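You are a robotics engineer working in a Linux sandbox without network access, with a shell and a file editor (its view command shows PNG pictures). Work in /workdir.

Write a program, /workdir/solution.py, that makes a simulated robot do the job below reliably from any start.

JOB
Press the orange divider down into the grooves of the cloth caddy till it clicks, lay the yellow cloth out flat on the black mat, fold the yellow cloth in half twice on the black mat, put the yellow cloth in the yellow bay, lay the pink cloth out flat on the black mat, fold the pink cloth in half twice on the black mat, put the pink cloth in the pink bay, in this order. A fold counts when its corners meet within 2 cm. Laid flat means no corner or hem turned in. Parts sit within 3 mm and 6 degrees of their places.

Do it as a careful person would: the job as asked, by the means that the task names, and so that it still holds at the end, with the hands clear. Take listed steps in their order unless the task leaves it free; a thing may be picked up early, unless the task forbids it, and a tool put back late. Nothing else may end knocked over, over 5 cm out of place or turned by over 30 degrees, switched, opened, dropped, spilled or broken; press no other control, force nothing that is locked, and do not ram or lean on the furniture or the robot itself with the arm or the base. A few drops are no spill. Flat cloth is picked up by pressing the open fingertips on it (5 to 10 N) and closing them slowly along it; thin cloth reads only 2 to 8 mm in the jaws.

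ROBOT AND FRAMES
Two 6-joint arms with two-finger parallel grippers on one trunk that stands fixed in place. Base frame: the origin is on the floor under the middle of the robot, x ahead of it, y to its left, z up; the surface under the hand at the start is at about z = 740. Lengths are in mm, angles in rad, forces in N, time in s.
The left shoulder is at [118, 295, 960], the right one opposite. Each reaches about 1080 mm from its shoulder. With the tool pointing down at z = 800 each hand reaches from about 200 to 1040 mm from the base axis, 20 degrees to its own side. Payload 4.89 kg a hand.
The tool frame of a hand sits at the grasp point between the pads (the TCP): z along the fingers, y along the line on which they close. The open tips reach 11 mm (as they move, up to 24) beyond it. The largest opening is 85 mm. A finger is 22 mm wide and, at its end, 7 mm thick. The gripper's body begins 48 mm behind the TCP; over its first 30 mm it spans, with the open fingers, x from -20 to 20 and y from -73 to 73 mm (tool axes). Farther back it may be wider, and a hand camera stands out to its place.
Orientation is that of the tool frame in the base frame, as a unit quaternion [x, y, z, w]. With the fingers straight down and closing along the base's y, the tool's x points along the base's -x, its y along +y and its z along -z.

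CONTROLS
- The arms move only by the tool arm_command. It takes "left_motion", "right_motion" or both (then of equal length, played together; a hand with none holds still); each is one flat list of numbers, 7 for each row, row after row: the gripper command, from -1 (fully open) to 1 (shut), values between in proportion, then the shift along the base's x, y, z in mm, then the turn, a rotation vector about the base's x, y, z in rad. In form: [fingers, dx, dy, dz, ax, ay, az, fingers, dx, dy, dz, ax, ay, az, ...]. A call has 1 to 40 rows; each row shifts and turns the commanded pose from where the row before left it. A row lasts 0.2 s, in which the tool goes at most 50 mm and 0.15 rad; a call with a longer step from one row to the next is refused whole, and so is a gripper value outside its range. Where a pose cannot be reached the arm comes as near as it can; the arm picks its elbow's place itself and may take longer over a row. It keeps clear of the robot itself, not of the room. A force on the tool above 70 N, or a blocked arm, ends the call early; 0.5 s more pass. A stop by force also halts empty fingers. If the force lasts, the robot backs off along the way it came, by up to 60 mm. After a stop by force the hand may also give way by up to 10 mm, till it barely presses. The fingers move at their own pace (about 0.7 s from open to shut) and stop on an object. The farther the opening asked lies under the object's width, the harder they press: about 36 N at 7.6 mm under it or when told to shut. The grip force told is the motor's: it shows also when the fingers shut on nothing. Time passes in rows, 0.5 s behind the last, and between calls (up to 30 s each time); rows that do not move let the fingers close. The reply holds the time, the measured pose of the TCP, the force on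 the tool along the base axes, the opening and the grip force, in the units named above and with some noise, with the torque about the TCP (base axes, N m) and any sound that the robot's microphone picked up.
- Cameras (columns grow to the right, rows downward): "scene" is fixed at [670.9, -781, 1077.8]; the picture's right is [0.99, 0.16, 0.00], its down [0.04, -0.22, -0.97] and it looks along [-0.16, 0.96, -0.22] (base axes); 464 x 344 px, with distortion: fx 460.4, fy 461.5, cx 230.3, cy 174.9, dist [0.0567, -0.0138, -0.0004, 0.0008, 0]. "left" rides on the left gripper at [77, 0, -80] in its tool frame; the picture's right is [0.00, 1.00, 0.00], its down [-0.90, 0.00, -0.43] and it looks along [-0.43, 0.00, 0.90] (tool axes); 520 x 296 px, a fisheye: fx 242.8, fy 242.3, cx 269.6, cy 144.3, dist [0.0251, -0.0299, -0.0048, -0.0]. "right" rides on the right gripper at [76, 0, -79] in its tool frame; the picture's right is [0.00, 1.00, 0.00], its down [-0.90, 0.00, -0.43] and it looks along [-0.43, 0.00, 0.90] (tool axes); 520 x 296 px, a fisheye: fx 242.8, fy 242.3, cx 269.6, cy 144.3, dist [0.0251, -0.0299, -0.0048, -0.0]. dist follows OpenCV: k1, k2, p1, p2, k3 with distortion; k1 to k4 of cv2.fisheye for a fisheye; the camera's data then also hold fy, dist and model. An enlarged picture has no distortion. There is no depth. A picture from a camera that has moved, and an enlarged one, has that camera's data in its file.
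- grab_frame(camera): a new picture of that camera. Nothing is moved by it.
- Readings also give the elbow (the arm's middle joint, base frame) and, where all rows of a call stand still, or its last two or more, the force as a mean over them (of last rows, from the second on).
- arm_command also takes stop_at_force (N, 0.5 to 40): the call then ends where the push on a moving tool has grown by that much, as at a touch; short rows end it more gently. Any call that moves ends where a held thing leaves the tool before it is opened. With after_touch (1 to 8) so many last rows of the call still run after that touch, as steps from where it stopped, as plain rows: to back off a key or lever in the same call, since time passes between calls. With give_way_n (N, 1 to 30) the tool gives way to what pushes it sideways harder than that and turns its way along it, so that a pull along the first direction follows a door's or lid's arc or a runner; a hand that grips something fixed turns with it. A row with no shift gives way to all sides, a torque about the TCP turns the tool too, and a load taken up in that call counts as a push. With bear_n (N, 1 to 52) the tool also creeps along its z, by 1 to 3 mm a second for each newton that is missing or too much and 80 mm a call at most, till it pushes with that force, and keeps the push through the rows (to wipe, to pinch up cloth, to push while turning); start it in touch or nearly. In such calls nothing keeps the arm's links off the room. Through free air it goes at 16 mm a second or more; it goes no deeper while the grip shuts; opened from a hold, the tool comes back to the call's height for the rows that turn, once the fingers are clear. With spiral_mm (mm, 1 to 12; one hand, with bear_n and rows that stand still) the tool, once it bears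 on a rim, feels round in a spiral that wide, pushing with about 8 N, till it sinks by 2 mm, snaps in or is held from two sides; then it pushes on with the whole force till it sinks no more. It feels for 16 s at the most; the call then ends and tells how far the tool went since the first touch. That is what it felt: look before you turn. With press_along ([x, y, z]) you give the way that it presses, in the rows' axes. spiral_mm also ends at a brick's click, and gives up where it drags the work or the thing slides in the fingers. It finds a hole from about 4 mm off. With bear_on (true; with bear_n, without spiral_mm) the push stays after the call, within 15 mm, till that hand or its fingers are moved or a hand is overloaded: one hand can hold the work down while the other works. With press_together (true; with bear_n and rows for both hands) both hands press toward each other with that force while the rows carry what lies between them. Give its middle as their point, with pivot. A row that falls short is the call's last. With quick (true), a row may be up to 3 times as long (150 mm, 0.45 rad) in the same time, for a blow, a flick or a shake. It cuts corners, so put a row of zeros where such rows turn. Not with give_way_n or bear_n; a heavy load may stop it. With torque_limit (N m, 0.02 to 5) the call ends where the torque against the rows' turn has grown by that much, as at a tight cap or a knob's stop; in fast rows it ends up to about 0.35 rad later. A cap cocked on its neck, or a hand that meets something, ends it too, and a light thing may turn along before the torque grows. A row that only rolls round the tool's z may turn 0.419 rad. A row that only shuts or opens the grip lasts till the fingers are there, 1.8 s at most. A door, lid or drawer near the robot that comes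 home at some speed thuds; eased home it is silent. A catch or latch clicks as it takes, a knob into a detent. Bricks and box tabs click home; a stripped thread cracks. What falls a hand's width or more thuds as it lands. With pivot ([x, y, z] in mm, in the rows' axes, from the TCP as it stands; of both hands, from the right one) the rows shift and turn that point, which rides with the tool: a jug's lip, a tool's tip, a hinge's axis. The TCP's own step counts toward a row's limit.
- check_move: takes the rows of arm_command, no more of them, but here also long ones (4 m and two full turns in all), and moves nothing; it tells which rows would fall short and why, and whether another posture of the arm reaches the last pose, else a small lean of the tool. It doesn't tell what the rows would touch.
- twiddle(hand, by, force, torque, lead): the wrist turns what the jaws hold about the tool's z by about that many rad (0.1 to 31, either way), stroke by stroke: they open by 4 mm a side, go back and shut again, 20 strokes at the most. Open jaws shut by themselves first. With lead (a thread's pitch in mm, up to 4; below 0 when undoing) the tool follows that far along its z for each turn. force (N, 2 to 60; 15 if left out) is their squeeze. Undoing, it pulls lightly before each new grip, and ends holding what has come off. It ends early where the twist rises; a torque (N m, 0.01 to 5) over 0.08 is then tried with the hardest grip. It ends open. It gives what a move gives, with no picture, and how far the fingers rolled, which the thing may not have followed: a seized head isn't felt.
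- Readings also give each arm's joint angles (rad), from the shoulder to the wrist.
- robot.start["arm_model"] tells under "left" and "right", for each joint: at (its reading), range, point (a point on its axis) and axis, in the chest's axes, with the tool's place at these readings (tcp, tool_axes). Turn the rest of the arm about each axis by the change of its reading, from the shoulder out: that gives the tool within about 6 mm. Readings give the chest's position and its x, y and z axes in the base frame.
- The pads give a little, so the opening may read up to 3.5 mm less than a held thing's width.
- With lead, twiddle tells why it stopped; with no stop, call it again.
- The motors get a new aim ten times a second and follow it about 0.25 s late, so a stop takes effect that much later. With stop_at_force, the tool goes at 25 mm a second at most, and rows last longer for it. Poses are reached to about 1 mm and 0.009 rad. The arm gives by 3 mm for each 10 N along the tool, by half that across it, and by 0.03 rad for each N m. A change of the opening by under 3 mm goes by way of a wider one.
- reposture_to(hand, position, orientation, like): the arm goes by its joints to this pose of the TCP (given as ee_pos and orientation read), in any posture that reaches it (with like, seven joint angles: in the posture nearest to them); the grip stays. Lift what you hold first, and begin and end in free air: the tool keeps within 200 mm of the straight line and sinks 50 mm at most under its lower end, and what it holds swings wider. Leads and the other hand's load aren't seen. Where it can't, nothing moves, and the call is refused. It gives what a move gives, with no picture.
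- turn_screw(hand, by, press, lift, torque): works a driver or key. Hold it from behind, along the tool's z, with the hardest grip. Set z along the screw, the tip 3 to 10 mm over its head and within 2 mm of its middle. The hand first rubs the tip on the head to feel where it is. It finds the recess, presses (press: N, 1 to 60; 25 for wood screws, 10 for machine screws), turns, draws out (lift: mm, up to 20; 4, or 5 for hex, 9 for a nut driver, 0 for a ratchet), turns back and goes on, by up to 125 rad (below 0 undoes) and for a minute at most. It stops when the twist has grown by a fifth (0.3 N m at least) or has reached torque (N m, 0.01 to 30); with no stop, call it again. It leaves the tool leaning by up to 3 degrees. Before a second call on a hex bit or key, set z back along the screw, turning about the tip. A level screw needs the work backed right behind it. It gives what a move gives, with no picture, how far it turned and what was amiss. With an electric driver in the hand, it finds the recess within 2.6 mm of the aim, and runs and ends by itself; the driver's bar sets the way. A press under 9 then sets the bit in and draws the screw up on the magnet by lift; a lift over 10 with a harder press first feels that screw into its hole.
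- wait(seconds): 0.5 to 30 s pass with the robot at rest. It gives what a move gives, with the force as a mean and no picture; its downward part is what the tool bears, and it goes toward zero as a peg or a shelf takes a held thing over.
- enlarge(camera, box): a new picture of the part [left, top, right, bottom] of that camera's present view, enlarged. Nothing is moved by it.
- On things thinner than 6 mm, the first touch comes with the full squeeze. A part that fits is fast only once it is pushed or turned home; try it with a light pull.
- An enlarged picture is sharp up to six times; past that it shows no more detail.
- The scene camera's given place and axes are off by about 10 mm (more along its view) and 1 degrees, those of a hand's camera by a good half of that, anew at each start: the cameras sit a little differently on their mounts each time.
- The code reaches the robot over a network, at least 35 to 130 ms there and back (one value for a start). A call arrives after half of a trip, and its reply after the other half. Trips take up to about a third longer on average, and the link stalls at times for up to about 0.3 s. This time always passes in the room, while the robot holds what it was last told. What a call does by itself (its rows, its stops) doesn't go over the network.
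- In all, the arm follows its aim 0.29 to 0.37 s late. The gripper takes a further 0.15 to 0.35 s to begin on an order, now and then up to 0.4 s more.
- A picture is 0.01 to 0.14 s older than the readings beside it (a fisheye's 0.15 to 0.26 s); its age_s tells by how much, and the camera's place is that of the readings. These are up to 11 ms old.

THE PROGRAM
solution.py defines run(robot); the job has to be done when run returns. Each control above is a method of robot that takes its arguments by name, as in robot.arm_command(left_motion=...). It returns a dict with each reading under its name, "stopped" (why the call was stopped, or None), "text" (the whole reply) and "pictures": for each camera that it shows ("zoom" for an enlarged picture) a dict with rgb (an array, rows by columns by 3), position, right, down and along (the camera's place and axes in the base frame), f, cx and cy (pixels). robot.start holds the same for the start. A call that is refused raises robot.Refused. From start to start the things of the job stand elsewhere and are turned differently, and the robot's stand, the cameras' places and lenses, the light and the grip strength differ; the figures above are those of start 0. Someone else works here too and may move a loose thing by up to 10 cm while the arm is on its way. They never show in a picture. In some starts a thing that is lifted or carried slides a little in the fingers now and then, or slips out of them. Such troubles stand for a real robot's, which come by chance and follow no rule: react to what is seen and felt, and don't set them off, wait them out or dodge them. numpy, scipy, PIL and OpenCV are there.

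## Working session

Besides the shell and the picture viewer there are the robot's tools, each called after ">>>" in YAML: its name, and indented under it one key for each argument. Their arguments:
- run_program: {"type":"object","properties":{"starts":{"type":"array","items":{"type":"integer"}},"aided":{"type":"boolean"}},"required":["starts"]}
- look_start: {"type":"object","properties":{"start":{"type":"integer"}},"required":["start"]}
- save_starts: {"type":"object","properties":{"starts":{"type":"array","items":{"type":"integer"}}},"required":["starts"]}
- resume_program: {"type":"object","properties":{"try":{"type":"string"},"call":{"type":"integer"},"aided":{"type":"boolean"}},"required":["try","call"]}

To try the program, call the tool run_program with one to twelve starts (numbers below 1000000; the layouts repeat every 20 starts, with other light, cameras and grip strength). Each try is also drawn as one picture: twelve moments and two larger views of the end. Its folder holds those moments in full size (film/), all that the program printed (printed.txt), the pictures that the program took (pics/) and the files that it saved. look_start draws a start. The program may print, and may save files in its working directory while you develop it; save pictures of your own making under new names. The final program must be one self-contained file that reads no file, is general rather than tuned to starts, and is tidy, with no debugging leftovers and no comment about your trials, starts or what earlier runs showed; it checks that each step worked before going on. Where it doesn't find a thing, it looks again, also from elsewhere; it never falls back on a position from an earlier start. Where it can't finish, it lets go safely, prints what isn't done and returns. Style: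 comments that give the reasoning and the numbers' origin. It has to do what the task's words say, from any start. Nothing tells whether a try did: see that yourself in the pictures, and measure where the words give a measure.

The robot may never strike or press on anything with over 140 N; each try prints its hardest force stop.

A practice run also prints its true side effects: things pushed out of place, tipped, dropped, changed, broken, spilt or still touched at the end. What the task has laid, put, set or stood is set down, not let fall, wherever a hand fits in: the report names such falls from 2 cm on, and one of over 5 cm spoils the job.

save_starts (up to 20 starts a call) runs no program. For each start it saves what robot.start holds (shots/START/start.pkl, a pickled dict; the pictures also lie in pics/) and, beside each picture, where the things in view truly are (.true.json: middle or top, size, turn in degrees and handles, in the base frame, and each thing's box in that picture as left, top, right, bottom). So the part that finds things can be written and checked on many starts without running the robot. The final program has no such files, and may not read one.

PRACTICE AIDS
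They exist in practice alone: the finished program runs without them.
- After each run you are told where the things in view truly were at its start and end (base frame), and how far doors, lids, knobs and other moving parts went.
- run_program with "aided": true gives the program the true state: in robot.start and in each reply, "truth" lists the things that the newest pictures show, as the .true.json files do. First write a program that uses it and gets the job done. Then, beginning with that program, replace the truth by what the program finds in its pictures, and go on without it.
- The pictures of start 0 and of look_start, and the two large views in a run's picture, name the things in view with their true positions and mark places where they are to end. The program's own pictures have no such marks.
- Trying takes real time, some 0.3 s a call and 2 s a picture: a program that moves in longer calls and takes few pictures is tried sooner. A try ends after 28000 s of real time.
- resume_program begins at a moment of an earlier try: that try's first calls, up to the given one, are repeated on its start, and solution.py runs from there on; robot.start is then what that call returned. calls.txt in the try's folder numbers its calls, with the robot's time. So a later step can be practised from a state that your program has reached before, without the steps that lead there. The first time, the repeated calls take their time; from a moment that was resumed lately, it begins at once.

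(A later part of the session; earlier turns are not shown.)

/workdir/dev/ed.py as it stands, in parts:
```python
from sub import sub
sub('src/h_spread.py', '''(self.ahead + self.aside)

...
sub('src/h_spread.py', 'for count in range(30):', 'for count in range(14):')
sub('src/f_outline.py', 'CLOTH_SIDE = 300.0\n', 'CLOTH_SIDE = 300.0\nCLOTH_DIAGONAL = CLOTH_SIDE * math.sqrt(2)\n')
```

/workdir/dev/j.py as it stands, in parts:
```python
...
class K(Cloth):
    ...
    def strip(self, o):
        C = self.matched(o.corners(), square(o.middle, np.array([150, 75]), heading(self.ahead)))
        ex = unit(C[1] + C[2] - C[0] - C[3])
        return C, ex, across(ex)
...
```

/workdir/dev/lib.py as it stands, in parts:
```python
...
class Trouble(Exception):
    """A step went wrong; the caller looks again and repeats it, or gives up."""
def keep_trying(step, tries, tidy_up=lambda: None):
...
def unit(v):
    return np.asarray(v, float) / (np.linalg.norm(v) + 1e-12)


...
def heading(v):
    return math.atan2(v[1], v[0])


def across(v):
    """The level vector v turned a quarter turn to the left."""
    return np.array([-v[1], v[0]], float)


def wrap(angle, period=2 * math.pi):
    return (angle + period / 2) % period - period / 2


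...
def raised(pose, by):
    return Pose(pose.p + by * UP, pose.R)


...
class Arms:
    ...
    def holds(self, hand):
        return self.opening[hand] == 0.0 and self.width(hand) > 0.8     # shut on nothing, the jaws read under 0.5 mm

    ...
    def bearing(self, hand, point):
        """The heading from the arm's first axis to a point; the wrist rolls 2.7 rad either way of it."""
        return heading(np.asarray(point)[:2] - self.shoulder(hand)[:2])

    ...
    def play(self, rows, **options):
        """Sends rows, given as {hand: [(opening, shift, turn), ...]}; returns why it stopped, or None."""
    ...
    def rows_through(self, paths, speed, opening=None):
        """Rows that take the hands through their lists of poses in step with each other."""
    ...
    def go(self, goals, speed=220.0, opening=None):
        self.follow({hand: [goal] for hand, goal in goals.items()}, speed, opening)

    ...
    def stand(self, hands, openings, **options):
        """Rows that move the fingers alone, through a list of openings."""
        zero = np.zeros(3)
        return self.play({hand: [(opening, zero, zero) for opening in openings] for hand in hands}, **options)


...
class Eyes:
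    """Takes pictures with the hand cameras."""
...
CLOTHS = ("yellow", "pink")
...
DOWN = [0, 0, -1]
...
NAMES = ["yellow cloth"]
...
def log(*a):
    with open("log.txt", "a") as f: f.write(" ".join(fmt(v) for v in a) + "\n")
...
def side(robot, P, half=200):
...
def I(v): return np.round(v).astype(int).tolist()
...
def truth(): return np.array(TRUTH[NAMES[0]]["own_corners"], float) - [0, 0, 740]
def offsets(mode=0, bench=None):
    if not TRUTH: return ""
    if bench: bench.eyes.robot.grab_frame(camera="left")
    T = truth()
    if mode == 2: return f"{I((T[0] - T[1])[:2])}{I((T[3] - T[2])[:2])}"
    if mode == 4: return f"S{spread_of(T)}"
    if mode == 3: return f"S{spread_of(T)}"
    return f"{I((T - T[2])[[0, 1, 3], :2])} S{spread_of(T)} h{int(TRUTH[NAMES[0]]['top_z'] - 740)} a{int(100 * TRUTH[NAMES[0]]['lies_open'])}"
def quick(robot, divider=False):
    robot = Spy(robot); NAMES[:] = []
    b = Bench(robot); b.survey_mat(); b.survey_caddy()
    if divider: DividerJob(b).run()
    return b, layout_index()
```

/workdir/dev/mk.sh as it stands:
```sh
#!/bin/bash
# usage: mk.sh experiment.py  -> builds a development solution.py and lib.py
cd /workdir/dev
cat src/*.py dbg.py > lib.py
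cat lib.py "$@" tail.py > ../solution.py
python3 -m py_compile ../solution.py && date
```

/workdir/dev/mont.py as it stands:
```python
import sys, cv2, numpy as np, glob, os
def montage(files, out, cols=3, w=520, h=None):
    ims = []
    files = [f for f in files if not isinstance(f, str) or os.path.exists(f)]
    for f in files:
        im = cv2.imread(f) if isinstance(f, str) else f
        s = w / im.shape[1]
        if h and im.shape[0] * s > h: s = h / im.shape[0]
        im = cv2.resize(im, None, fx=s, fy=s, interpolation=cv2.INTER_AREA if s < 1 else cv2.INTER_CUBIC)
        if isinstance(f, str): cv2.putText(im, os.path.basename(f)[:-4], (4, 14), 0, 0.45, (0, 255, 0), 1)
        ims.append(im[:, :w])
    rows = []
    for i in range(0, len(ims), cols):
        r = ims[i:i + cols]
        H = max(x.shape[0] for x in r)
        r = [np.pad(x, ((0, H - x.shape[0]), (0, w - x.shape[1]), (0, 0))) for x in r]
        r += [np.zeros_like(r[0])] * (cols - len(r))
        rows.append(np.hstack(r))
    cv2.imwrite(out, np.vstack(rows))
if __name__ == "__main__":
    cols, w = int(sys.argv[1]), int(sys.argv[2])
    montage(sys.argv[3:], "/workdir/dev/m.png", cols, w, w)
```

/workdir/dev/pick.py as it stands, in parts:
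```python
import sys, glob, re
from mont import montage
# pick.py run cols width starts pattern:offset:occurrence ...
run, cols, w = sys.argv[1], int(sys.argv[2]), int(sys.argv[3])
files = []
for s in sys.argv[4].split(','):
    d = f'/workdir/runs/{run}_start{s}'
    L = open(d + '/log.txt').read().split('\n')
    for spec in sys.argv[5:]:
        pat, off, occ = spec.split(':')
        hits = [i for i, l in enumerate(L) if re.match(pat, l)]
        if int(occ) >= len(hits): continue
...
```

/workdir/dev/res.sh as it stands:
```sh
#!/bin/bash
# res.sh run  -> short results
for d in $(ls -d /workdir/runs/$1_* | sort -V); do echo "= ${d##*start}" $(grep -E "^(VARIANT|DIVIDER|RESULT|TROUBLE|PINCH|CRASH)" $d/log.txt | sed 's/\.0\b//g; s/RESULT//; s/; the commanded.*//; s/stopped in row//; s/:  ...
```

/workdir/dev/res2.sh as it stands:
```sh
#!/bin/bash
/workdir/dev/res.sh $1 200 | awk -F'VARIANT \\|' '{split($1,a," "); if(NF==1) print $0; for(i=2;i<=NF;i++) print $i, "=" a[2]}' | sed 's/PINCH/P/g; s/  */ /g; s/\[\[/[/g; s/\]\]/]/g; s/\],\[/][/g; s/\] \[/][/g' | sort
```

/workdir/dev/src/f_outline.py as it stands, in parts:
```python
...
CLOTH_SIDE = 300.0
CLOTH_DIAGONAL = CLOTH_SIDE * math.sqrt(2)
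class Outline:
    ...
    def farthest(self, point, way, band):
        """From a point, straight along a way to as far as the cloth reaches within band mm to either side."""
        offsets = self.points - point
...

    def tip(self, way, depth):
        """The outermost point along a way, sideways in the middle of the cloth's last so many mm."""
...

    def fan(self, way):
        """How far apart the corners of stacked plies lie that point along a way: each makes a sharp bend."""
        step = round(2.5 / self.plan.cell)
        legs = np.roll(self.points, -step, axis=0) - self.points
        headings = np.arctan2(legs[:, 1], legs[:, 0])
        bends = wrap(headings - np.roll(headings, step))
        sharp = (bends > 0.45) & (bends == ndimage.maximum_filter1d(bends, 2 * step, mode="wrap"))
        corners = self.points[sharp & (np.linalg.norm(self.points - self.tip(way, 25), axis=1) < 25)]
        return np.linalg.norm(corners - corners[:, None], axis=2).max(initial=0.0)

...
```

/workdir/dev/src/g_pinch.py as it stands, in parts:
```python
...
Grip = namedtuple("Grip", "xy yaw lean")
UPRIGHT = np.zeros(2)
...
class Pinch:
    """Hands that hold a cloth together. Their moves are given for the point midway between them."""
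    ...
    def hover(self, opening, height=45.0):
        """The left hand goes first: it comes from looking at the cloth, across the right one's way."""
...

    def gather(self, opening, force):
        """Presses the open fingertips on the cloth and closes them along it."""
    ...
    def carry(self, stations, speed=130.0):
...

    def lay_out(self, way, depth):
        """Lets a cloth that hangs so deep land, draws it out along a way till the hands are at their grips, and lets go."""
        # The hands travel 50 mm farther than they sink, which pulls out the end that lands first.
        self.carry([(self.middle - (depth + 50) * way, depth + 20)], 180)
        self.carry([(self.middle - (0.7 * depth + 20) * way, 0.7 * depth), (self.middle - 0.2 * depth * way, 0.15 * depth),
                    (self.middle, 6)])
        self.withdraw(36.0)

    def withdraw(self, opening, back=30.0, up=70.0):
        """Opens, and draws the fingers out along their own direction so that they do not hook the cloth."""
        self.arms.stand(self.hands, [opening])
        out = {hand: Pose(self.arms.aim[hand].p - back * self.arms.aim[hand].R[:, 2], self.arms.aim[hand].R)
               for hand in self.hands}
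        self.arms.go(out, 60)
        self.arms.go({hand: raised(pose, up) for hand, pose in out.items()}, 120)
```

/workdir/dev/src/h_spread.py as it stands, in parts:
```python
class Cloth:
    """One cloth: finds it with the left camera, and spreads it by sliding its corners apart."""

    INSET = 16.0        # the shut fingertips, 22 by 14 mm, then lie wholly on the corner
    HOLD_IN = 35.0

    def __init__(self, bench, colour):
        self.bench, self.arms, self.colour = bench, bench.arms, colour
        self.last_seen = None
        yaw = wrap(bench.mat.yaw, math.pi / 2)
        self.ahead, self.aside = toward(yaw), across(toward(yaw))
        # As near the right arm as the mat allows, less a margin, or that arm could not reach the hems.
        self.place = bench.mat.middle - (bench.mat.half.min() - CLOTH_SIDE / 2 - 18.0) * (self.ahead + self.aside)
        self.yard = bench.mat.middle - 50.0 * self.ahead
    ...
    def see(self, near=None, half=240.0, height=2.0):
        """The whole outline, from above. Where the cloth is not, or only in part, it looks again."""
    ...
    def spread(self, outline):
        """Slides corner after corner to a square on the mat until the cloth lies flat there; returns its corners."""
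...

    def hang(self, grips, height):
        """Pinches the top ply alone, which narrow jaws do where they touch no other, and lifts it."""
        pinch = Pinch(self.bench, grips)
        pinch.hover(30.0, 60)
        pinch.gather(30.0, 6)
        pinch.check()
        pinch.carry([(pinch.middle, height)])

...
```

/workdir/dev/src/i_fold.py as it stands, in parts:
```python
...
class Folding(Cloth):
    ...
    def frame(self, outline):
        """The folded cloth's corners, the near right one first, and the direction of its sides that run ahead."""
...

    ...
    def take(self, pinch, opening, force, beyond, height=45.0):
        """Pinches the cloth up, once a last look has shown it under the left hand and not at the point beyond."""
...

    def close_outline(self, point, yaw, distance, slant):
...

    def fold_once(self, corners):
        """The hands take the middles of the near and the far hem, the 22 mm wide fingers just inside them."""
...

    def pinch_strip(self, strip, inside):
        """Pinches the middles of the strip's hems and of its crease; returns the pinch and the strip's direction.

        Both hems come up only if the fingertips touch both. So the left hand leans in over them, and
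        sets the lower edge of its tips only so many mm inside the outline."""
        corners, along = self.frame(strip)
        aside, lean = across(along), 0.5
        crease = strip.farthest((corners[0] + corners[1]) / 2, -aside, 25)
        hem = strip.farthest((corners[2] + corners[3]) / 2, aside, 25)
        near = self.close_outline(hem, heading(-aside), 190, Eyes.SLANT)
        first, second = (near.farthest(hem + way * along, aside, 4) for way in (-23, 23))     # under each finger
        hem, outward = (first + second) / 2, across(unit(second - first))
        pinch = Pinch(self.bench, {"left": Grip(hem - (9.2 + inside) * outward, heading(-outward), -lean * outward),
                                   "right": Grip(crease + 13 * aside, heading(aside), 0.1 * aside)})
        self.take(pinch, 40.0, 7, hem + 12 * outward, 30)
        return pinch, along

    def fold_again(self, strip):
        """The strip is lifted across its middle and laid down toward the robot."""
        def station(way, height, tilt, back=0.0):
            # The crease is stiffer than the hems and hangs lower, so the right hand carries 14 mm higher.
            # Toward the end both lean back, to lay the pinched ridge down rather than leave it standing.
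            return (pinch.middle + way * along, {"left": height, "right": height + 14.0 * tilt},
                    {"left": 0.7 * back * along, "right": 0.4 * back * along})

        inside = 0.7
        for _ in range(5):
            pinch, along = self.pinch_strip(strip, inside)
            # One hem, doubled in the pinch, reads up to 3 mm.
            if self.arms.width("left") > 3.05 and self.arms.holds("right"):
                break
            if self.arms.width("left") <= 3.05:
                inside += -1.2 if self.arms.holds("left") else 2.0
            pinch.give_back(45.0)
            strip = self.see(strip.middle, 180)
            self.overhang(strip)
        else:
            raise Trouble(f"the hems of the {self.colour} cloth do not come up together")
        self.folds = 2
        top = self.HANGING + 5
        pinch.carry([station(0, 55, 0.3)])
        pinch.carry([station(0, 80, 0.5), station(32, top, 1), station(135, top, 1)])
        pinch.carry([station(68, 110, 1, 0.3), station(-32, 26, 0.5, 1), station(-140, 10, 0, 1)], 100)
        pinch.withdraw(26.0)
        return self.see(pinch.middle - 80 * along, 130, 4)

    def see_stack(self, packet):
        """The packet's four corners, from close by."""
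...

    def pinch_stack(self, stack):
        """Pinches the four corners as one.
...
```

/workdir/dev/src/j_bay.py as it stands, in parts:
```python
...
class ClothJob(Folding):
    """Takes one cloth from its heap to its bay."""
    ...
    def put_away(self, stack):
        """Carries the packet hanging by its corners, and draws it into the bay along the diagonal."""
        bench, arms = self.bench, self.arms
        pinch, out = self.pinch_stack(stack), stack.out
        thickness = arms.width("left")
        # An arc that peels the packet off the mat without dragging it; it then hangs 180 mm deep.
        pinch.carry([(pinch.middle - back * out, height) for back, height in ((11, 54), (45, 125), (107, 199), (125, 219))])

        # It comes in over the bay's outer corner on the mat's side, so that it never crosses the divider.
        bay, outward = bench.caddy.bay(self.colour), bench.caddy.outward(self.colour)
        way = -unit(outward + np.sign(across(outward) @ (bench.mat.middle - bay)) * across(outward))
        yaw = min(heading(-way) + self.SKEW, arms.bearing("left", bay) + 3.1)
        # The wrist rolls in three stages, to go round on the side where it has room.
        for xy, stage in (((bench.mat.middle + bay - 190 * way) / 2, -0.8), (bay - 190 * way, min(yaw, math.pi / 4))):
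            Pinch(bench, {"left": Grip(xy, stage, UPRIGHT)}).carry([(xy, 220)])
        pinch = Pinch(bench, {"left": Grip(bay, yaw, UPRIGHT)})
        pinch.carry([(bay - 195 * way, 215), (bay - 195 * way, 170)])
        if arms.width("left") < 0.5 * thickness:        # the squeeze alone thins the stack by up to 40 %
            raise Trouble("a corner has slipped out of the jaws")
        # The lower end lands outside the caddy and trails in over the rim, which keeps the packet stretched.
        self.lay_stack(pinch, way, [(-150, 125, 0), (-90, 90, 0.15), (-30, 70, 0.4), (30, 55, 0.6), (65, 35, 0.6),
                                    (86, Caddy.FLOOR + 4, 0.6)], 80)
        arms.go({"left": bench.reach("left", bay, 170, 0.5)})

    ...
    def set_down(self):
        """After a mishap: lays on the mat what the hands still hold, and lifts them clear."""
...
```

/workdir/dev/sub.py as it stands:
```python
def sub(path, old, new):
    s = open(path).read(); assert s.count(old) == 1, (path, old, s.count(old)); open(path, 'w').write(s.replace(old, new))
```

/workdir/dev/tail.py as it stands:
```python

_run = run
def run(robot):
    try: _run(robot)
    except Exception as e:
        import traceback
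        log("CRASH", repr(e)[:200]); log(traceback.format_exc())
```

View /workdir/dev/m.png

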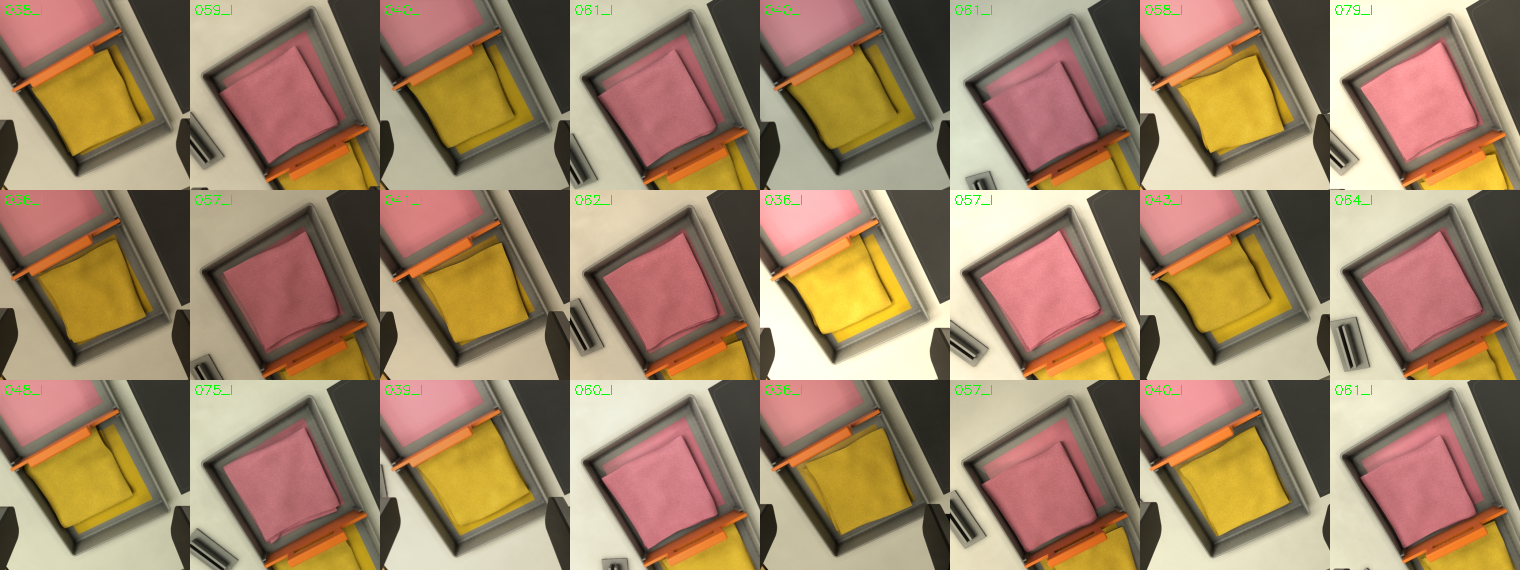

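```bash
cd /workdir/dev && python3 - <<'EOF'
from sub import sub
sub('src/j_bay.py', 'min(heading(-way) + self.SKEW, ', 'min(heading(-way) + 0.1, ')
sub('src/f_outline.py', '''    def fan(self, way):''', '''    def onward(self, way, distance):
        """The point of the outline that lies so far anticlockwise from its outermost point along a way."""
        points = np.roll(self.points, -np.argmax(self.points @ way), axis=0)
        return points[np.argmax(np.linalg.norm(points - points[0], axis=1) >= distance)]

    def fan(self, way):''')
s = open('src/g_pinch.py').read()
a, b = s.index('    def lay_out'), s.index('    def withdraw')
s = s[:a] + s[b:]
open('src/g_pinch.py', 'w').write(s)
s = open('src/h_spread.py').read()
s = s[:s.index('    def hang(self')] + '''    def edge_grip(self, hand, first, second, inside):
        """A grip on the outline, with a finger at each of two points of it that are given anticlockwise.

        A ply comes up only if the fingertips touch it. The hand leans in by 0.5 rad, so that only the
        tips' outer edge bears, 9 mm from their middle; that edge is set so many mm inside the outline."""
        inward = across(unit(second - first))
        yaw = heading(inward)
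        if abs(wrap(yaw - self.arms.bearing(hand, first))) > 2.0:       # the wrist would near its stop
            yaw = heading(-inward)
        return Grip((first + second) / 2 + (9.2 + inside) * inward, yaw, 0.5 * inward)

    def hang_and_lay(self, grips, depth, way, end):
        """Lifts the cloth till it hangs free, so deep, and lays it out along a way; the hands stop at end."""
        pinch = Pinch(self.bench, grips)
        pinch.hover(40.0, 60)
        pinch.gather(40.0, 7)
        pinch.carry([(pinch.middle, 150)])
        # The hands travel 50 mm farther than they sink, which pulls out the end that lands first.
        pinch.carry([((pinch.middle + self.yard) / 2, depth + 20), (end - (depth + 50) * way, depth + 20)], 180)
        pinch.carry([(end - (0.7 * depth + 20) * way, 0.7 * depth), (end - 0.2 * depth * way, 0.15 * depth), (end, 6)])
        pinch.withdraw(40.0)
        return self.see(end - depth / 2 * way, 240)

    def shake_out(self, outline):
        """Opens a cloth that is folded or tangled, by letting it hang from ever better holds."""
        def beside_tip(hand, out):
            return self.edge_grip(hand, outline.onward(out, 12), outline.onward(out, 58), 4.0)

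        def near_side(hand, corner, offset):
            first, second = (outline.farthest(corner + (offset + way) * self.aside, -self.ahead, 4) for way in (23, -23))
            return self.edge_grip(hand, first, second, 4.0)

        # What hangs lowest is a corner, and from a corner the cloth hangs as long as its diagonal.
        way = unit(self.ahead + self.aside)
        for out in (way, -way, -way, -way, -way):
            outline = self.hang_and_lay({"left": beside_tip("left", out)}, CLOTH_DIAGONAL - 25, way, self.yard + 190 * way)
            log("RESULT kite", int(np.ptp(outline.points @ way)), int(outline.area / 900))
            if np.ptp(outline.points @ way) > CLOTH_DIAGONAL - 45:
                break
        # Hung from both ends it makes a triangle. One hold is beside its corner, so one hem sticks out on the near side.
        ends = {"right": beside_tip("right", -way), "left": Grip(outline.tip(way, 30) - 18 * way, heading(way), UPRIGHT)}
        outline = self.hang_and_lay(ends, CLOTH_DIAGONAL / 2 + 25, -across(way), self.yard)
        log("RESULT tri", int(outline.area / 900))
        # Hung from that hem it falls open.
        for _ in range(3):
            hem = {"right": near_side("right", outline.tip(-way, 5), 45), "left": near_side("left", outline.tip(across(way), 5), -60)}
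            outline = self.hang_and_lay(hem, CLOTH_SIDE, -self.ahead, self.place - (CLOTH_SIDE / 2 + 60) * self.ahead)
            log("RESULT open", int(outline.area / 900))
            if outline.area > 0.9 * CLOTH_SIDE ** 2:
                return outline
        raise Trouble(f"the {self.colour} cloth does not fall open")
'''
s = s.replace("    HOLD_IN = 35.0\n", "")
open('src/h_spread.py', 'w').write(s)
s = open('src/i_fold.py').read()
a, b = s.index('    def pinch_strip'), s.index('    def fold_again')
s = s[:a] + '''    def pinch_strip(self, strip, inside):
        """Pinches the middles of the strip's hems and of its crease; returns the pinch and the strip's direction."""
        corners, along = self.frame(strip)
        aside = across(along)
        crease = strip.farthest((corners[0] + corners[1]) / 2, -aside, 25)
        hem = strip.farthest((corners[2] + corners[3]) / 2, aside, 25)
        near = self.close_outline(hem, heading(-aside), 190, Eyes.SLANT)
        first, second = (near.farthest(hem + way * along, aside, 4) for way in (23, -23))
        pinch = Pinch(self.bench, {"left": self.edge_grip("left", first, second, inside),
                                   "right": Grip(crease + 13 * aside, heading(aside), 0.1 * aside)})
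        self.take(pinch, 40.0, 7, (first + second) / 2 + 12 * aside, 30)
        return pinch, along

''' + s[b:]
open('src/i_fold.py', 'w').write(s)
EOF
cat > e34.py <<'EOF'
def mess(b, f, v):
    o = f.fold_once(f.spread(f.see(half=190.)))
    if v == 2:
        ps = f.pinch_strip; f.pinch_strip = lambda s, i: ps(s, 14); w = b.arms.width; b.arms.width = lambda h: w(h) if w(h) < .8 else max(w(h), 3.1)
    if v:
        try: o = f.fold_again(o)
        except Trouble as t: log("TROUBLE", t); f.set_down(); o = f.see()
    if v == 2: del f.pinch_strip, b.arms.width
    if v == 3:
        st = f.see_stack(o); p = f.pinch_stack(st)
        p.carry([(p.middle - back * st.out, h) for back, h in ((11, 54), (45, 125), (107, 199))] + [(b.mat.middle - [230, 100], 220)])
        f.set_down(); o = f.see()
    log("RESULT mess", offsets()[-12:])
    return o
def run(robot):
    b, k = quick(robot)
    NAMES[:] = ["yellow cloth"]; f = ClothJob(b, "yellow"); v = k % 4
    log("VARIANT |", f"V{v}", "y")
    mess(b, f, v)
    keep_trying(lambda: f.spread(f.shake_out(f.see())), 2, f.set_down)
EOF
./mk.sh e34.py
```

```text
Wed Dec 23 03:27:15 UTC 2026
```

>>> run_program:
  starts: [400,401,402,403,404,405,406,407]
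  aided: true

```text
start 400: the program ran to its end; ended at 375 s after 231 calls; force stops 0; side effects: none; picture: runs/044_start400/film.png
truly, at the start (base frame, mm): handled divider middle [620.0, -181.0, 788.0], turned 3.0 degrees; yellow cloth middle [630.0, 671.0, 755.0], its own corners [[554.0, 775.0, 747.0], [554.0, 568.0, 744.0], [705.0, 582.0, 741.0], [712.0, 776.0, 741.0]], 36% lying open; black mat top [730.0, 330.0, 740.0], turned 90.0 degrees; yellow bay top [828.0, 0.0, 744.0], turned 90.0 degrees; pink cloth middle [831.0, 671.0, 754.0], its own corners [[723.0, 769.0, 743.0], [744.0, 578.0, 741.0], [887.0, 573.0, 741.0], [900.0, 764.0, 741.0]], 37% lying open; pink bay top [632.0, 0.0, 744.0], turned 90.0 degrees; cloth caddy middle [730.0, 0.0, 760.0], turned -90.0 degrees; divider stand middle [620.0, -181.0, 751.0], turned 3.0 degrees
truly, at the end (base frame, mm): handled divider middle [620.0, -181.0, 788.0], turned 3.0 degrees; yellow cloth middle [568.0, 328.0, 748.0], its own corners [[493.0, 367.0, 741.0], [464.0, 192.0, 742.0], [481.0, 368.0, 741.0], [729.0, 425.0, 745.0]], 42% lying open; black mat top [730.0, 330.0, 740.0], turned 90.0 degrees; yellow bay top [828.0, 0.0, 744.0], turned 90.0 degrees; pink cloth middle [831.0, 670.0, 754.0], its own corners [[723.0, 769.0, 743.0], [747.0, 572.0, 741.0], [887.0, 573.0, 741.0], [900.0, 764.0, 741.0]], 38% lying open; pink bay top [632.0, 0.0, 744.0], turned 90.0 degrees; cloth caddy middle [730.0, 0.0, 760.0], turned -90.0 degrees

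start 401: the program ran to its end; ended at 325 s after 217 calls; force stops 0; side effects: none; picture: runs/044_start401/film.png
truly, at the start (base frame, mm): handled divider middle [673.0, -190.0, 788.0], turned 20.0 degrees; yellow cloth middle [630.0, 671.0, 755.0], its own corners [[554.0, 775.0, 747.0], [554.0, 568.0, 744.0], [705.0, 582.0, 741.0], [712.0, 776.0, 741.0]], 36% lying open; black mat top [730.0, 330.0, 740.0], turned 90.0 degrees; yellow bay top [828.0, 0.0, 744.0], turned 90.0 degrees; pink cloth middle [831.0, 671.0, 754.0], its own corners [[723.0, 769.0, 743.0], [744.0, 578.0, 741.0], [887.0, 573.0, 741.0], [900.0, 764.0, 741.0]], 37% lying open; pink bay top [632.0, 0.0, 744.0], turned 90.0 degrees; cloth caddy middle [730.0, 0.0, 760.0], turned -90.0 degrees; divider stand middle [673.0, -190.0, 751.0], turned 20.0 degrees
truly, at the end (base frame, mm): handled divider middle [673.0, -190.0, 788.0], turned 20.0 degrees; yellow cloth middle [639.0, 291.0, 747.0], its own corners [[699.0, 268.0, 741.0], [531.0, 215.0, 755.0], [637.0, 270.0, 741.0], [798.0, 406.0, 742.0]], 56% lying open; black mat top [730.0, 330.0, 740.0], turned 90.0 degrees; yellow bay top [828.0, 0.0, 744.0], turned 90.0 degrees; pink cloth middle [831.0, 670.0, 754.0], its own corners [[723.0, 769.0, 743.0], [747.0, 573.0, 741.0], [887.0, 573.0, 741.0], [900.0, 764.0, 741.0]], 38% lying open; pink bay top [632.0, 0.0, 744.0], turned 90.0 degrees; cloth caddy middle [730.0, 0.0, 760.0], turned -90.0 degrees

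start 402: the program ran to its end; ended at 420 s after 256 calls; force stops 0; side effects: none; picture: runs/044_start402/film.png
truly, at the start (base frame, mm): handled divider middle [620.0, -191.0, 788.0], turned 12.0 degrees; yellow cloth middle [630.0, 671.0, 755.0], its own corners [[554.0, 775.0, 747.0], [554.0, 568.0, 744.0], [705.0, 582.0, 741.0], [712.0, 776.0, 741.0]], 36% lying open; black mat top [730.0, 330.0, 740.0], turned 90.0 degrees; yellow bay top [828.0, 0.0, 744.0], turned 90.0 degrees; pink cloth middle [831.0, 671.0, 754.0], its own corners [[723.0, 769.0, 743.0], [744.0, 578.0, 741.0], [887.0, 573.0, 741.0], [900.0, 764.0, 741.0]], 37% lying open; pink bay top [632.0, 0.0, 744.0], turned 90.0 degrees; cloth caddy middle [730.0, 0.0, 760.0], turned -90.0 degrees; divider stand middle [620.0, -191.0, 751.0], turned 12.0 degrees; silicone spacer middle [380.0, -305.0, 749.0], turned -90.0 degrees
truly, at the end (base frame, mm): handled divider middle [620.0, -191.0, 788.0], turned 12.0 degrees; yellow cloth middle [696.0, 372.0, 748.0], its own corners [[848.0, 445.0, 749.0], [765.0, 370.0, 741.0], [533.0, 294.0, 741.0], [655.0, 300.0, 744.0]], 41% lying open; black mat top [730.0, 330.0, 740.0], turned 90.0 degrees; yellow bay top [828.0, 0.0, 744.0], turned 90.0 degrees; pink cloth middle [831.0, 670.0, 754.0], its own corners [[723.0, 769.0, 743.0], [747.0, 572.0, 741.0], [887.0, 573.0, 741.0], [900.0, 764.0, 741.0]], 38% lying open; pink bay top [632.0, 0.0, 744.0], turned 90.0 degrees; silicone spacer middle [380.0, -305.0, 749.0], turned -90.0 degrees; silicone spacer middle [392.0, -355.0, 749.0], turned -90.0 degrees; carriage plate middle [540.0, -370.0, 762.0], turned -90.0 degrees; divider stand middle [620.0, -191.0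, 751.0], turned 12.0 degrees; silicone spacer middle [380.0, -405.0, 749.0], turned -90.0 degrees; silicone spacer middle [392.0, -455.0, 749.0], turned -90.0 degrees; cloth caddy middle [730.0, 0.0, 760.0], turned -90.0 degrees; belt clamp middle [380.0, -530.0, 749.0], turned -96.0 degrees

start 403: the program ran to its end; ended at 562 s after 350 calls; force stops 0; side effects: none; picture: runs/044_start403/film.png
truly, at the start (base frame, mm): handled divider middle [780.0, -194.0, 788.0], turned 11.0 degrees; yellow cloth middle [630.0, 671.0, 755.0], its own corners [[554.0, 775.0, 747.0], [554.0, 568.0, 744.0], [705.0, 582.0, 741.0], [712.0, 776.0, 741.0]], 36% lying open; black mat top [730.0, 330.0, 740.0], turned 90.0 degrees; yellow bay top [828.0, 0.0, 744.0], turned 90.0 degrees; pink cloth middle [831.0, 671.0, 754.0], its own corners [[723.0, 769.0, 743.0], [744.0, 578.0, 741.0], [887.0, 573.0, 741.0], [900.0, 764.0, 741.0]], 37% lying open; pink bay top [632.0, 0.0, 744.0], turned 90.0 degrees; cloth caddy middle [730.0, 0.0, 760.0], turned -90.0 degrees; divider stand middle [780.0, -194.0, 751.0], turned 11.0 degrees; silicone spacer middle [380.0, -305.0, 749.0], turned -90.0 degrees; carriage plate middle [540.0, -370.0, 762.0], turned -90.0 degrees
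truly, at the end (base frame, mm): handled divider middle [780.0, -194.0, 788.0], turned 11.0 degrees; yellow cloth middle [643.0, 362.0, 749.0], its own corners [[556.0, 215.0, 741.0], [552.0, 403.0, 741.0], [797.0, 418.0, 774.0], [549.0, 410.0, 741.0]], 34% lying open; black mat top [730.0, 330.0, 740.0], turned 90.0 degrees; yellow bay top [828.0, 0.0, 744.0], turned 90.0 degrees; pink cloth middle [831.0, 670.0, 754.0], its own corners [[723.0, 769.0, 743.0], [747.0, 571.0, 741.0], [887.0, 573.0, 741.0], [900.0, 764.0, 741.0]], 38% lying open; pink bay top [632.0, 0.0, 744.0], turned 90.0 degrees; cloth caddy middle [730.0, 0.0, 760.0], turned -90.0 degrees

start 404: the program ran to its end; ended at 574 s after 344 calls; force stops 0; side effects: none; picture: runs/044_start404/film.png
truly, at the start (base frame, mm): handled divider middle [726.0, -195.0, 788.0], turned -13.0 degrees; yellow cloth middle [630.0, 671.0, 755.0], its own corners [[554.0, 775.0, 747.0], [554.0, 568.0, 744.0], [705.0, 582.0, 741.0], [712.0, 776.0, 741.0]], 36% lying open; black mat top [730.0, 330.0, 740.0], turned 90.0 degrees; yellow bay top [828.0, 0.0, 744.0], turned 90.0 degrees; pink cloth middle [831.0, 671.0, 754.0], its own corners [[723.0, 769.0, 743.0], [744.0, 578.0, 741.0], [887.0, 573.0, 741.0], [900.0, 764.0, 741.0]], 37% lying open; pink bay top [632.0, 0.0, 744.0], turned 90.0 degrees; cloth caddy middle [730.0, 0.0, 760.0], turned -90.0 degrees
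truly, at the end (base frame, mm): handled divider middle [726.0, -195.0, 788.0], turned -13.0 degrees; yellow cloth middle [633.0, 359.0, 747.0], its own corners [[740.0, 403.0, 744.0], [477.0, 375.0, 743.0], [604.0, 169.0, 741.0], [581.0, 458.0, 753.0]], 49% lying open; black mat top [730.0, 330.0, 740.0], turned 90.0 degrees; yellow bay top [828.0, 0.0, 744.0], turned 90.0 degrees; pink cloth middle [831.0, 670.0, 754.0], its own corners [[723.0, 769.0, 743.0], [747.0, 573.0, 741.0], [887.0, 573.0, 741.0], [900.0, 764.0, 741.0]], 38% lying open; pink bay top [632.0, 0.0, 744.0], turned 90.0 degrees; cloth caddy middle [730.0, 0.0, 760.0], turned -90.0 degrees

start 405: the program ran to its end; ended at 874 s after 541 calls; force stops 1, the hardest at 70 N; side effects: none; picture: runs/044_start405/film.png
truly, at the start (base frame, mm): handled divider middle [632.0, -184.0, 788.0], turned 22.0 degrees; yellow cloth middle [630.0, 671.0, 755.0], its own corners [[554.0, 775.0, 747.0], [554.0, 568.0, 744.0], [705.0, 582.0, 741.0], [712.0, 776.0, 741.0]], 36% lying open; black mat top [730.0, 330.0, 740.0], turned 90.0 degrees; yellow bay top [828.0, 0.0, 744.0], turned 90.0 degrees; pink cloth middle [831.0, 671.0, 754.0], its own corners [[723.0, 769.0, 743.0], [744.0, 578.0, 741.0], [887.0, 573.0, 741.0], [900.0, 764.0, 741.0]], 37% lying open; pink bay top [632.0, 0.0, 744.0], turned 90.0 degrees; cloth caddy middle [730.0, 0.0, 760.0], turned -90.0 degrees; divider stand middle [632.0, -184.0, 751.0], turned 22.0 degrees
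truly, at the end (base frame, mm): handled divider middle [632.0, -184.0, 788.0], turned 22.0 degrees; yellow cloth middle [615.0, 292.0, 747.0], its own corners [[447.0, 202.0, 754.0], [638.0, 193.0, 750.0], [778.0, 408.0, 744.0], [528.0, 383.0, 741.0]], 71% lying open; black mat top [730.0, 330.0, 740.0], turned 90.0 degrees; yellow bay top [828.0, 0.0, 744.0], turned 90.0 degrees; pink cloth middle [831.0, 670.0, 754.0], its own corners [[723.0, 769.0, 743.0], [747.0, 572.0, 741.0], [887.0, 573.0, 741.0], [900.0, 764.0, 741.0]], 38% lying open; pink bay top [632.0, 0.0, 744.0], turned 90.0 degrees; cloth caddy middle [730.0, 0.0, 760.0], turned -90.0 degrees; divider stand middle [632.0, -184.0, 751.0], turned 22.0 degrees

start 406: the program ran to its end; ended at 729 s after 438 calls; force stops 1, the hardest at 94 N; side effects: none; picture: runs/044_start406/film.png
truly, at the start (base frame, mm): handled divider middle [607.0, -171.0, 788.0], turned -6.0 degrees; yellow cloth middle [630.0, 671.0, 755.0], its own corners [[554.0, 775.0, 747.0], [554.0, 568.0, 744.0], [705.0, 582.0, 741.0], [712.0, 776.0, 741.0]], 36% lying open; black mat top [730.0, 330.0, 740.0], turned 90.0 degrees; yellow bay top [828.0, 0.0, 744.0], turned 90.0 degrees; pink cloth middle [831.0, 671.0, 754.0], its own corners [[723.0, 769.0, 743.0], [744.0, 578.0, 741.0], [887.0, 573.0, 741.0], [900.0, 764.0, 741.0]], 37% lying open; pink bay top [632.0, 0.0, 744.0], turned 90.0 degrees; cloth caddy middle [730.0, 0.0, 760.0], turned -90.0 degrees; divider stand middle [607.0, -171.0, 751.0], turned -6.0 degrees
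truly, at the end (base frame, mm): handled divider middle [607.0, -171.0, 788.0], turned -6.0 degrees; yellow cloth middle [711.0, 346.0, 747.0], its own corners [[610.0, 154.0, 747.0], [740.0, 322.0, 741.0], [833.0, 496.0, 745.0], [696.0, 375.0, 741.0]], 41% lying open; black mat top [730.0, 330.0, 740.0], turned 90.0 degrees; yellow bay top [828.0, 0.0, 744.0], turned 90.0 degrees; pink cloth middle [831.0, 670.0, 754.0], its own corners [[723.0, 769.0, 743.0], [747.0, 572.0, 741.0], [887.0, 573.0, 741.0], [900.0, 764.0, 741.0]], 38% lying open; pink bay top [632.0, 0.0, 744.0], turned 90.0 degrees; cloth caddy middle [730.0, 0.0, 760.0], turned -90.0 degrees; divider stand middle [607.0, -171.0, 751.0], turned -6.0 degrees

start 407: the program ran to its end; ended at 596 s after 365 calls; force stops 0; side effects: none; picture: runs/044_start407/film.png
truly, at the start (base frame, mm): handled divider middle [612.0, -170.0, 788.0], turned 1.0 degrees; yellow cloth middle [630.0, 671.0, 755.0], its own corners [[554.0, 775.0, 747.0], [554.0, 568.0, 744.0], [705.0, 582.0, 741.0], [712.0, 776.0, 741.0]], 36% lying open; black mat top [730.0, 330.0, 740.0], turned 90.0 degrees; yellow bay top [828.0, 0.0, 744.0], turned 90.0 degrees; pink cloth middle [831.0, 671.0, 754.0], its own corners [[723.0, 769.0, 743.0], [744.0, 578.0, 741.0], [887.0, 573.0, 741.0], [900.0, 764.0, 741.0]], 37% lying open; pink bay top [632.0, 0.0, 744.0], turned 90.0 degrees; cloth caddy middle [730.0, 0.0, 760.0], turned -90.0 degrees; divider stand middle [612.0, -170.0, 751.0], turned 1.0 degrees
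truly, at the end (base frame, mm): handled divider middle [612.0, -170.0, 788.0], turned 1.0 degrees; yellow cloth middle [695.0, 391.0, 748.0], its own corners [[636.0, 325.0, 759.0], [809.0, 451.0, 758.0], [701.0, 277.0, 771.0], [607.0, 332.0, 741.0]], 46% lying open; black mat top [730.0, 330.0, 740.0], turned 90.0 degrees; yellow bay top [828.0, 0.0, 744.0], turned 90.0 degrees; pink cloth middle [831.0, 670.0, 754.0], its own corners [[723.0, 769.0, 743.0], [747.0, 572.0, 741.0], [887.0, 573.0, 741.0], [900.0, 764.0, 741.0]], 38% lying open; pink bay top [632.0, 0.0, 744.0], turned 90.0 degrees; silicone spacer middle [380.0, -305.0, 749.0], turned -90.0 degrees; silicone spacer middle [392.0, -355.0, 749.0], turned -90.0 degrees; divider stand middle [612.0, -170.0, 751.0], turned 1.0 degrees; carriage plate middle [540.0, -370.0, 762.0], turned -90.0 degrees; carriage rest middle [540.0, -370.0, 747.0], turned -90.0 degrees; silicone spacer middle [380.0, -405.0, 749.0], turned -90.0 degrees; silicone spacer middle [392.0, -455.0, 749.0], turned -90.0 degrees; cloth caddy middle [730.0, 0.0, 760.0], turned -90.0 degrees; belt clamp middle [380.0, -530.0, 749.0], turned -96.0 degrees
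```

```bash
cd /workdir/dev && ./res2.sh 044 | sed 's/ y flat.* mess/ mess/' | cut -c1-620; python3 pick.py 044 8 190 400,401,402,403,404,405,406,407 "RESULT tri:-1:0" "RESULT tri:0:0" "RESULT open:0:0" "RESULT open:0:1"
```

```text
 V0 mess S306 h13 a52 P 2.9 kite 388 54 P 2.6 2.5 tri 46 P 2.9 2.8 open 43 P 4.1 3.4 open 38 TROUBLE the right hand fell short of its goal CRASH Trouble('the left hand fell short of its goal') =400
 V0 mess S306 h12 a52 P 2.4 kite 382 51 P 2.5 1.8 tri 49 P 0 4.4 TROUBLE the cloth is not in the hand P 2.7 kite 323 41 P 2.1 kite 270 34 P 4.6 kite 304 39 P 3 kite 350 35 P 2.1 kite 298 33 P 3.7 2.4 tri 46 TROUBLE the left hand fell short of its goal CRASH Trouble('the right hand fell short of its goal') =404
 V1 mess S19 h20 a28 P 0 TROUBLE the cloth is not in the hand P 3.3 kite 380 60 P 0.1 1.5 TROUBLE the cloth is not in the hand CRASH Trouble('the cloth is not in the hand') =401
 V1 mess S23 h17 a27 P 2.9 kite 195 25 P 3.9 kite 214 22 P 3.7 kite 306 38 P 7.6 kite 284 37 P 3.6 kite 265 35 P 3.2 0 TROUBLE the cloth is not in the hand P 7.7 kite 261 29 P 2.6 kite 205 23 P 4 kite 299 31 P 2.6 kite 290 40 P 3.5 kite 339 38 P 2.6 3.7 tri 38 P 2.8 2.8 open 69 TROUBLE 11 (right hand): the force on the tool passed its limit at 70 N (the readings are from after the stop) (hand on the other arm) CRASH Trouble(' 11 (right hand): the force on the tool passed its limit at 70 N (the readings are from after the stop) (hand on the other arm) =405
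 V2 mess S59 h32 a28 P 2.6 kite 197 22 P 6.2 kite 135 14 P 3.7 kite 236 28 P 3.3 kite 316 32 P 5.4 kite 284 29 P 3 5 tri 43 P 1.6 6.5 open 61 P 3.8 2.7 open 55 TROUBLE 12 (left hand): the force on the tool passed its limit at 94 N (the readings are from after the stop) (hand on the other arm) P 3.1 kite 399 35 P 3.3 0 TROUBLE 3 (right hand) lost CRASH Trouble(' 3 (right hand) lost =406
 V2 mess S80 h40 a30 P 2.3 kite 291 34 P 2.4 kite 326 40 P 3 kite 338 46 P 0.1 TROUBLE 3 (left hand) lost P 4.6 kite 358 38 P 0 TROUBLE 3 (left hand) lost CRASH Trouble(' 3 (left hand) lost =402
 V3 mess S25 h52 a17 P 10.9 kite 164 17 P 6.1 kite 231 24 P 3.5 kite 279 32 P 2.9 kite 338 42 P 0.3 TROUBLE 3 (left hand) lost P 3.8 kite 361 43 P 2.5 kite 307 45 P 0.2 TROUBLE the cloth is not in the hand CRASH Trouble('the cloth is not in the hand') =407
 V3 mess ] S8 h52 a15 P 3.6 kite 207 20 P 3.4 kite 243 28 P 2.9 kite 318 41 P 3.8 kite 297 42 P 4.4 kite 310 33 P 3.4 1.9 tri 32 TROUBLE the right hand fell short of its goal CRASH Trouble('the right hand fell short of its goal') =403
```

View /workdir/dev/m.png

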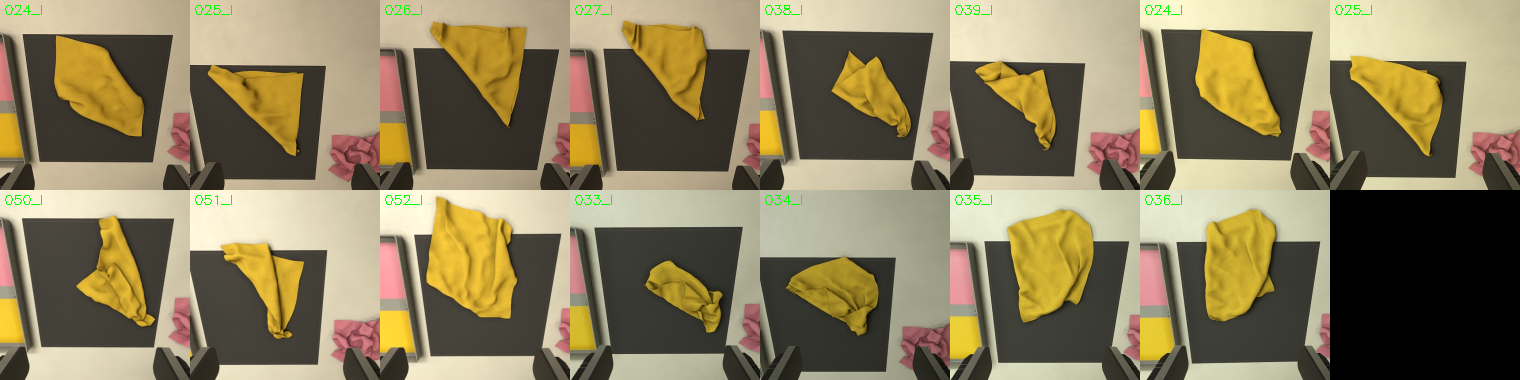

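```bash
cd /workdir/dev && cat > e35.py <<'EOF'
def rub(b, start, end, force, yaw=0., lean=(0, 0), v=60):
    A, reach = b.arms, b.reach
    A.go({"left": reach("left", start, 60, yaw, lean)}, opening=0.0)
    A.go({"left": reach("left", start, 7, yaw, lean)}, speed=100)
    A.stand(["left"], [0.0] * 12, bear_n=force, press_along=DOWN)
    there = reach("left", end, 0, yaw, lean)
    there = raised(there, A.aim["left"].p[2] - reach("left", start, 0, yaw, lean).p[2])
    z = A.tip("left")[2] - b.table
    A.play(A.rows_through({"left": [there]}, v), bear_n=force, press_along=DOWN)
    A.go({"left": raised(A.aim["left"], 120)})
    return z
def now(b):
    b.eyes.robot.grab_frame(camera="left"); return truth()
def run(robot):
    b, k = quick(robot)
    colour = CLOTHS[k // 2 % 2]
    NAMES[:] = [colour + " cloth"]; f = ClothJob(b, colour); v = k % 2
    log("VARIANT |", f"V{v}", "y")
    o = f.fold_once(f.spread(f.see(half=190.)))
    if v: o = f.fold_again(o)
    log("RESULT mess")
    out = unit([1, 1]) if v else unit([0, 1])
    for force in ([1.2, 2.5, 6, 15], [6, 15, 2.5, 1.2])[k // 4]:
        T = now(b); s = T[3, :2] - 18 * unit([1, 1])
        z = rub(b, s, s + 35 * out, force)
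        log("RESULT F", force, z, I((now(b) - T)[:, :2] @ out))
    f.see()
    log("RESULT seen")
    T = now(b); s = T[3, :2] - 18 * unit([1, 1])
    rub(b, s, b.mat.middle + [190, 170], 6, v=110)
    log("RESULT far", int(f.see(b.mat.middle).area / 900))
EOF
./mk.sh e35.py
```

```text
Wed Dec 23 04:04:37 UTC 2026
```

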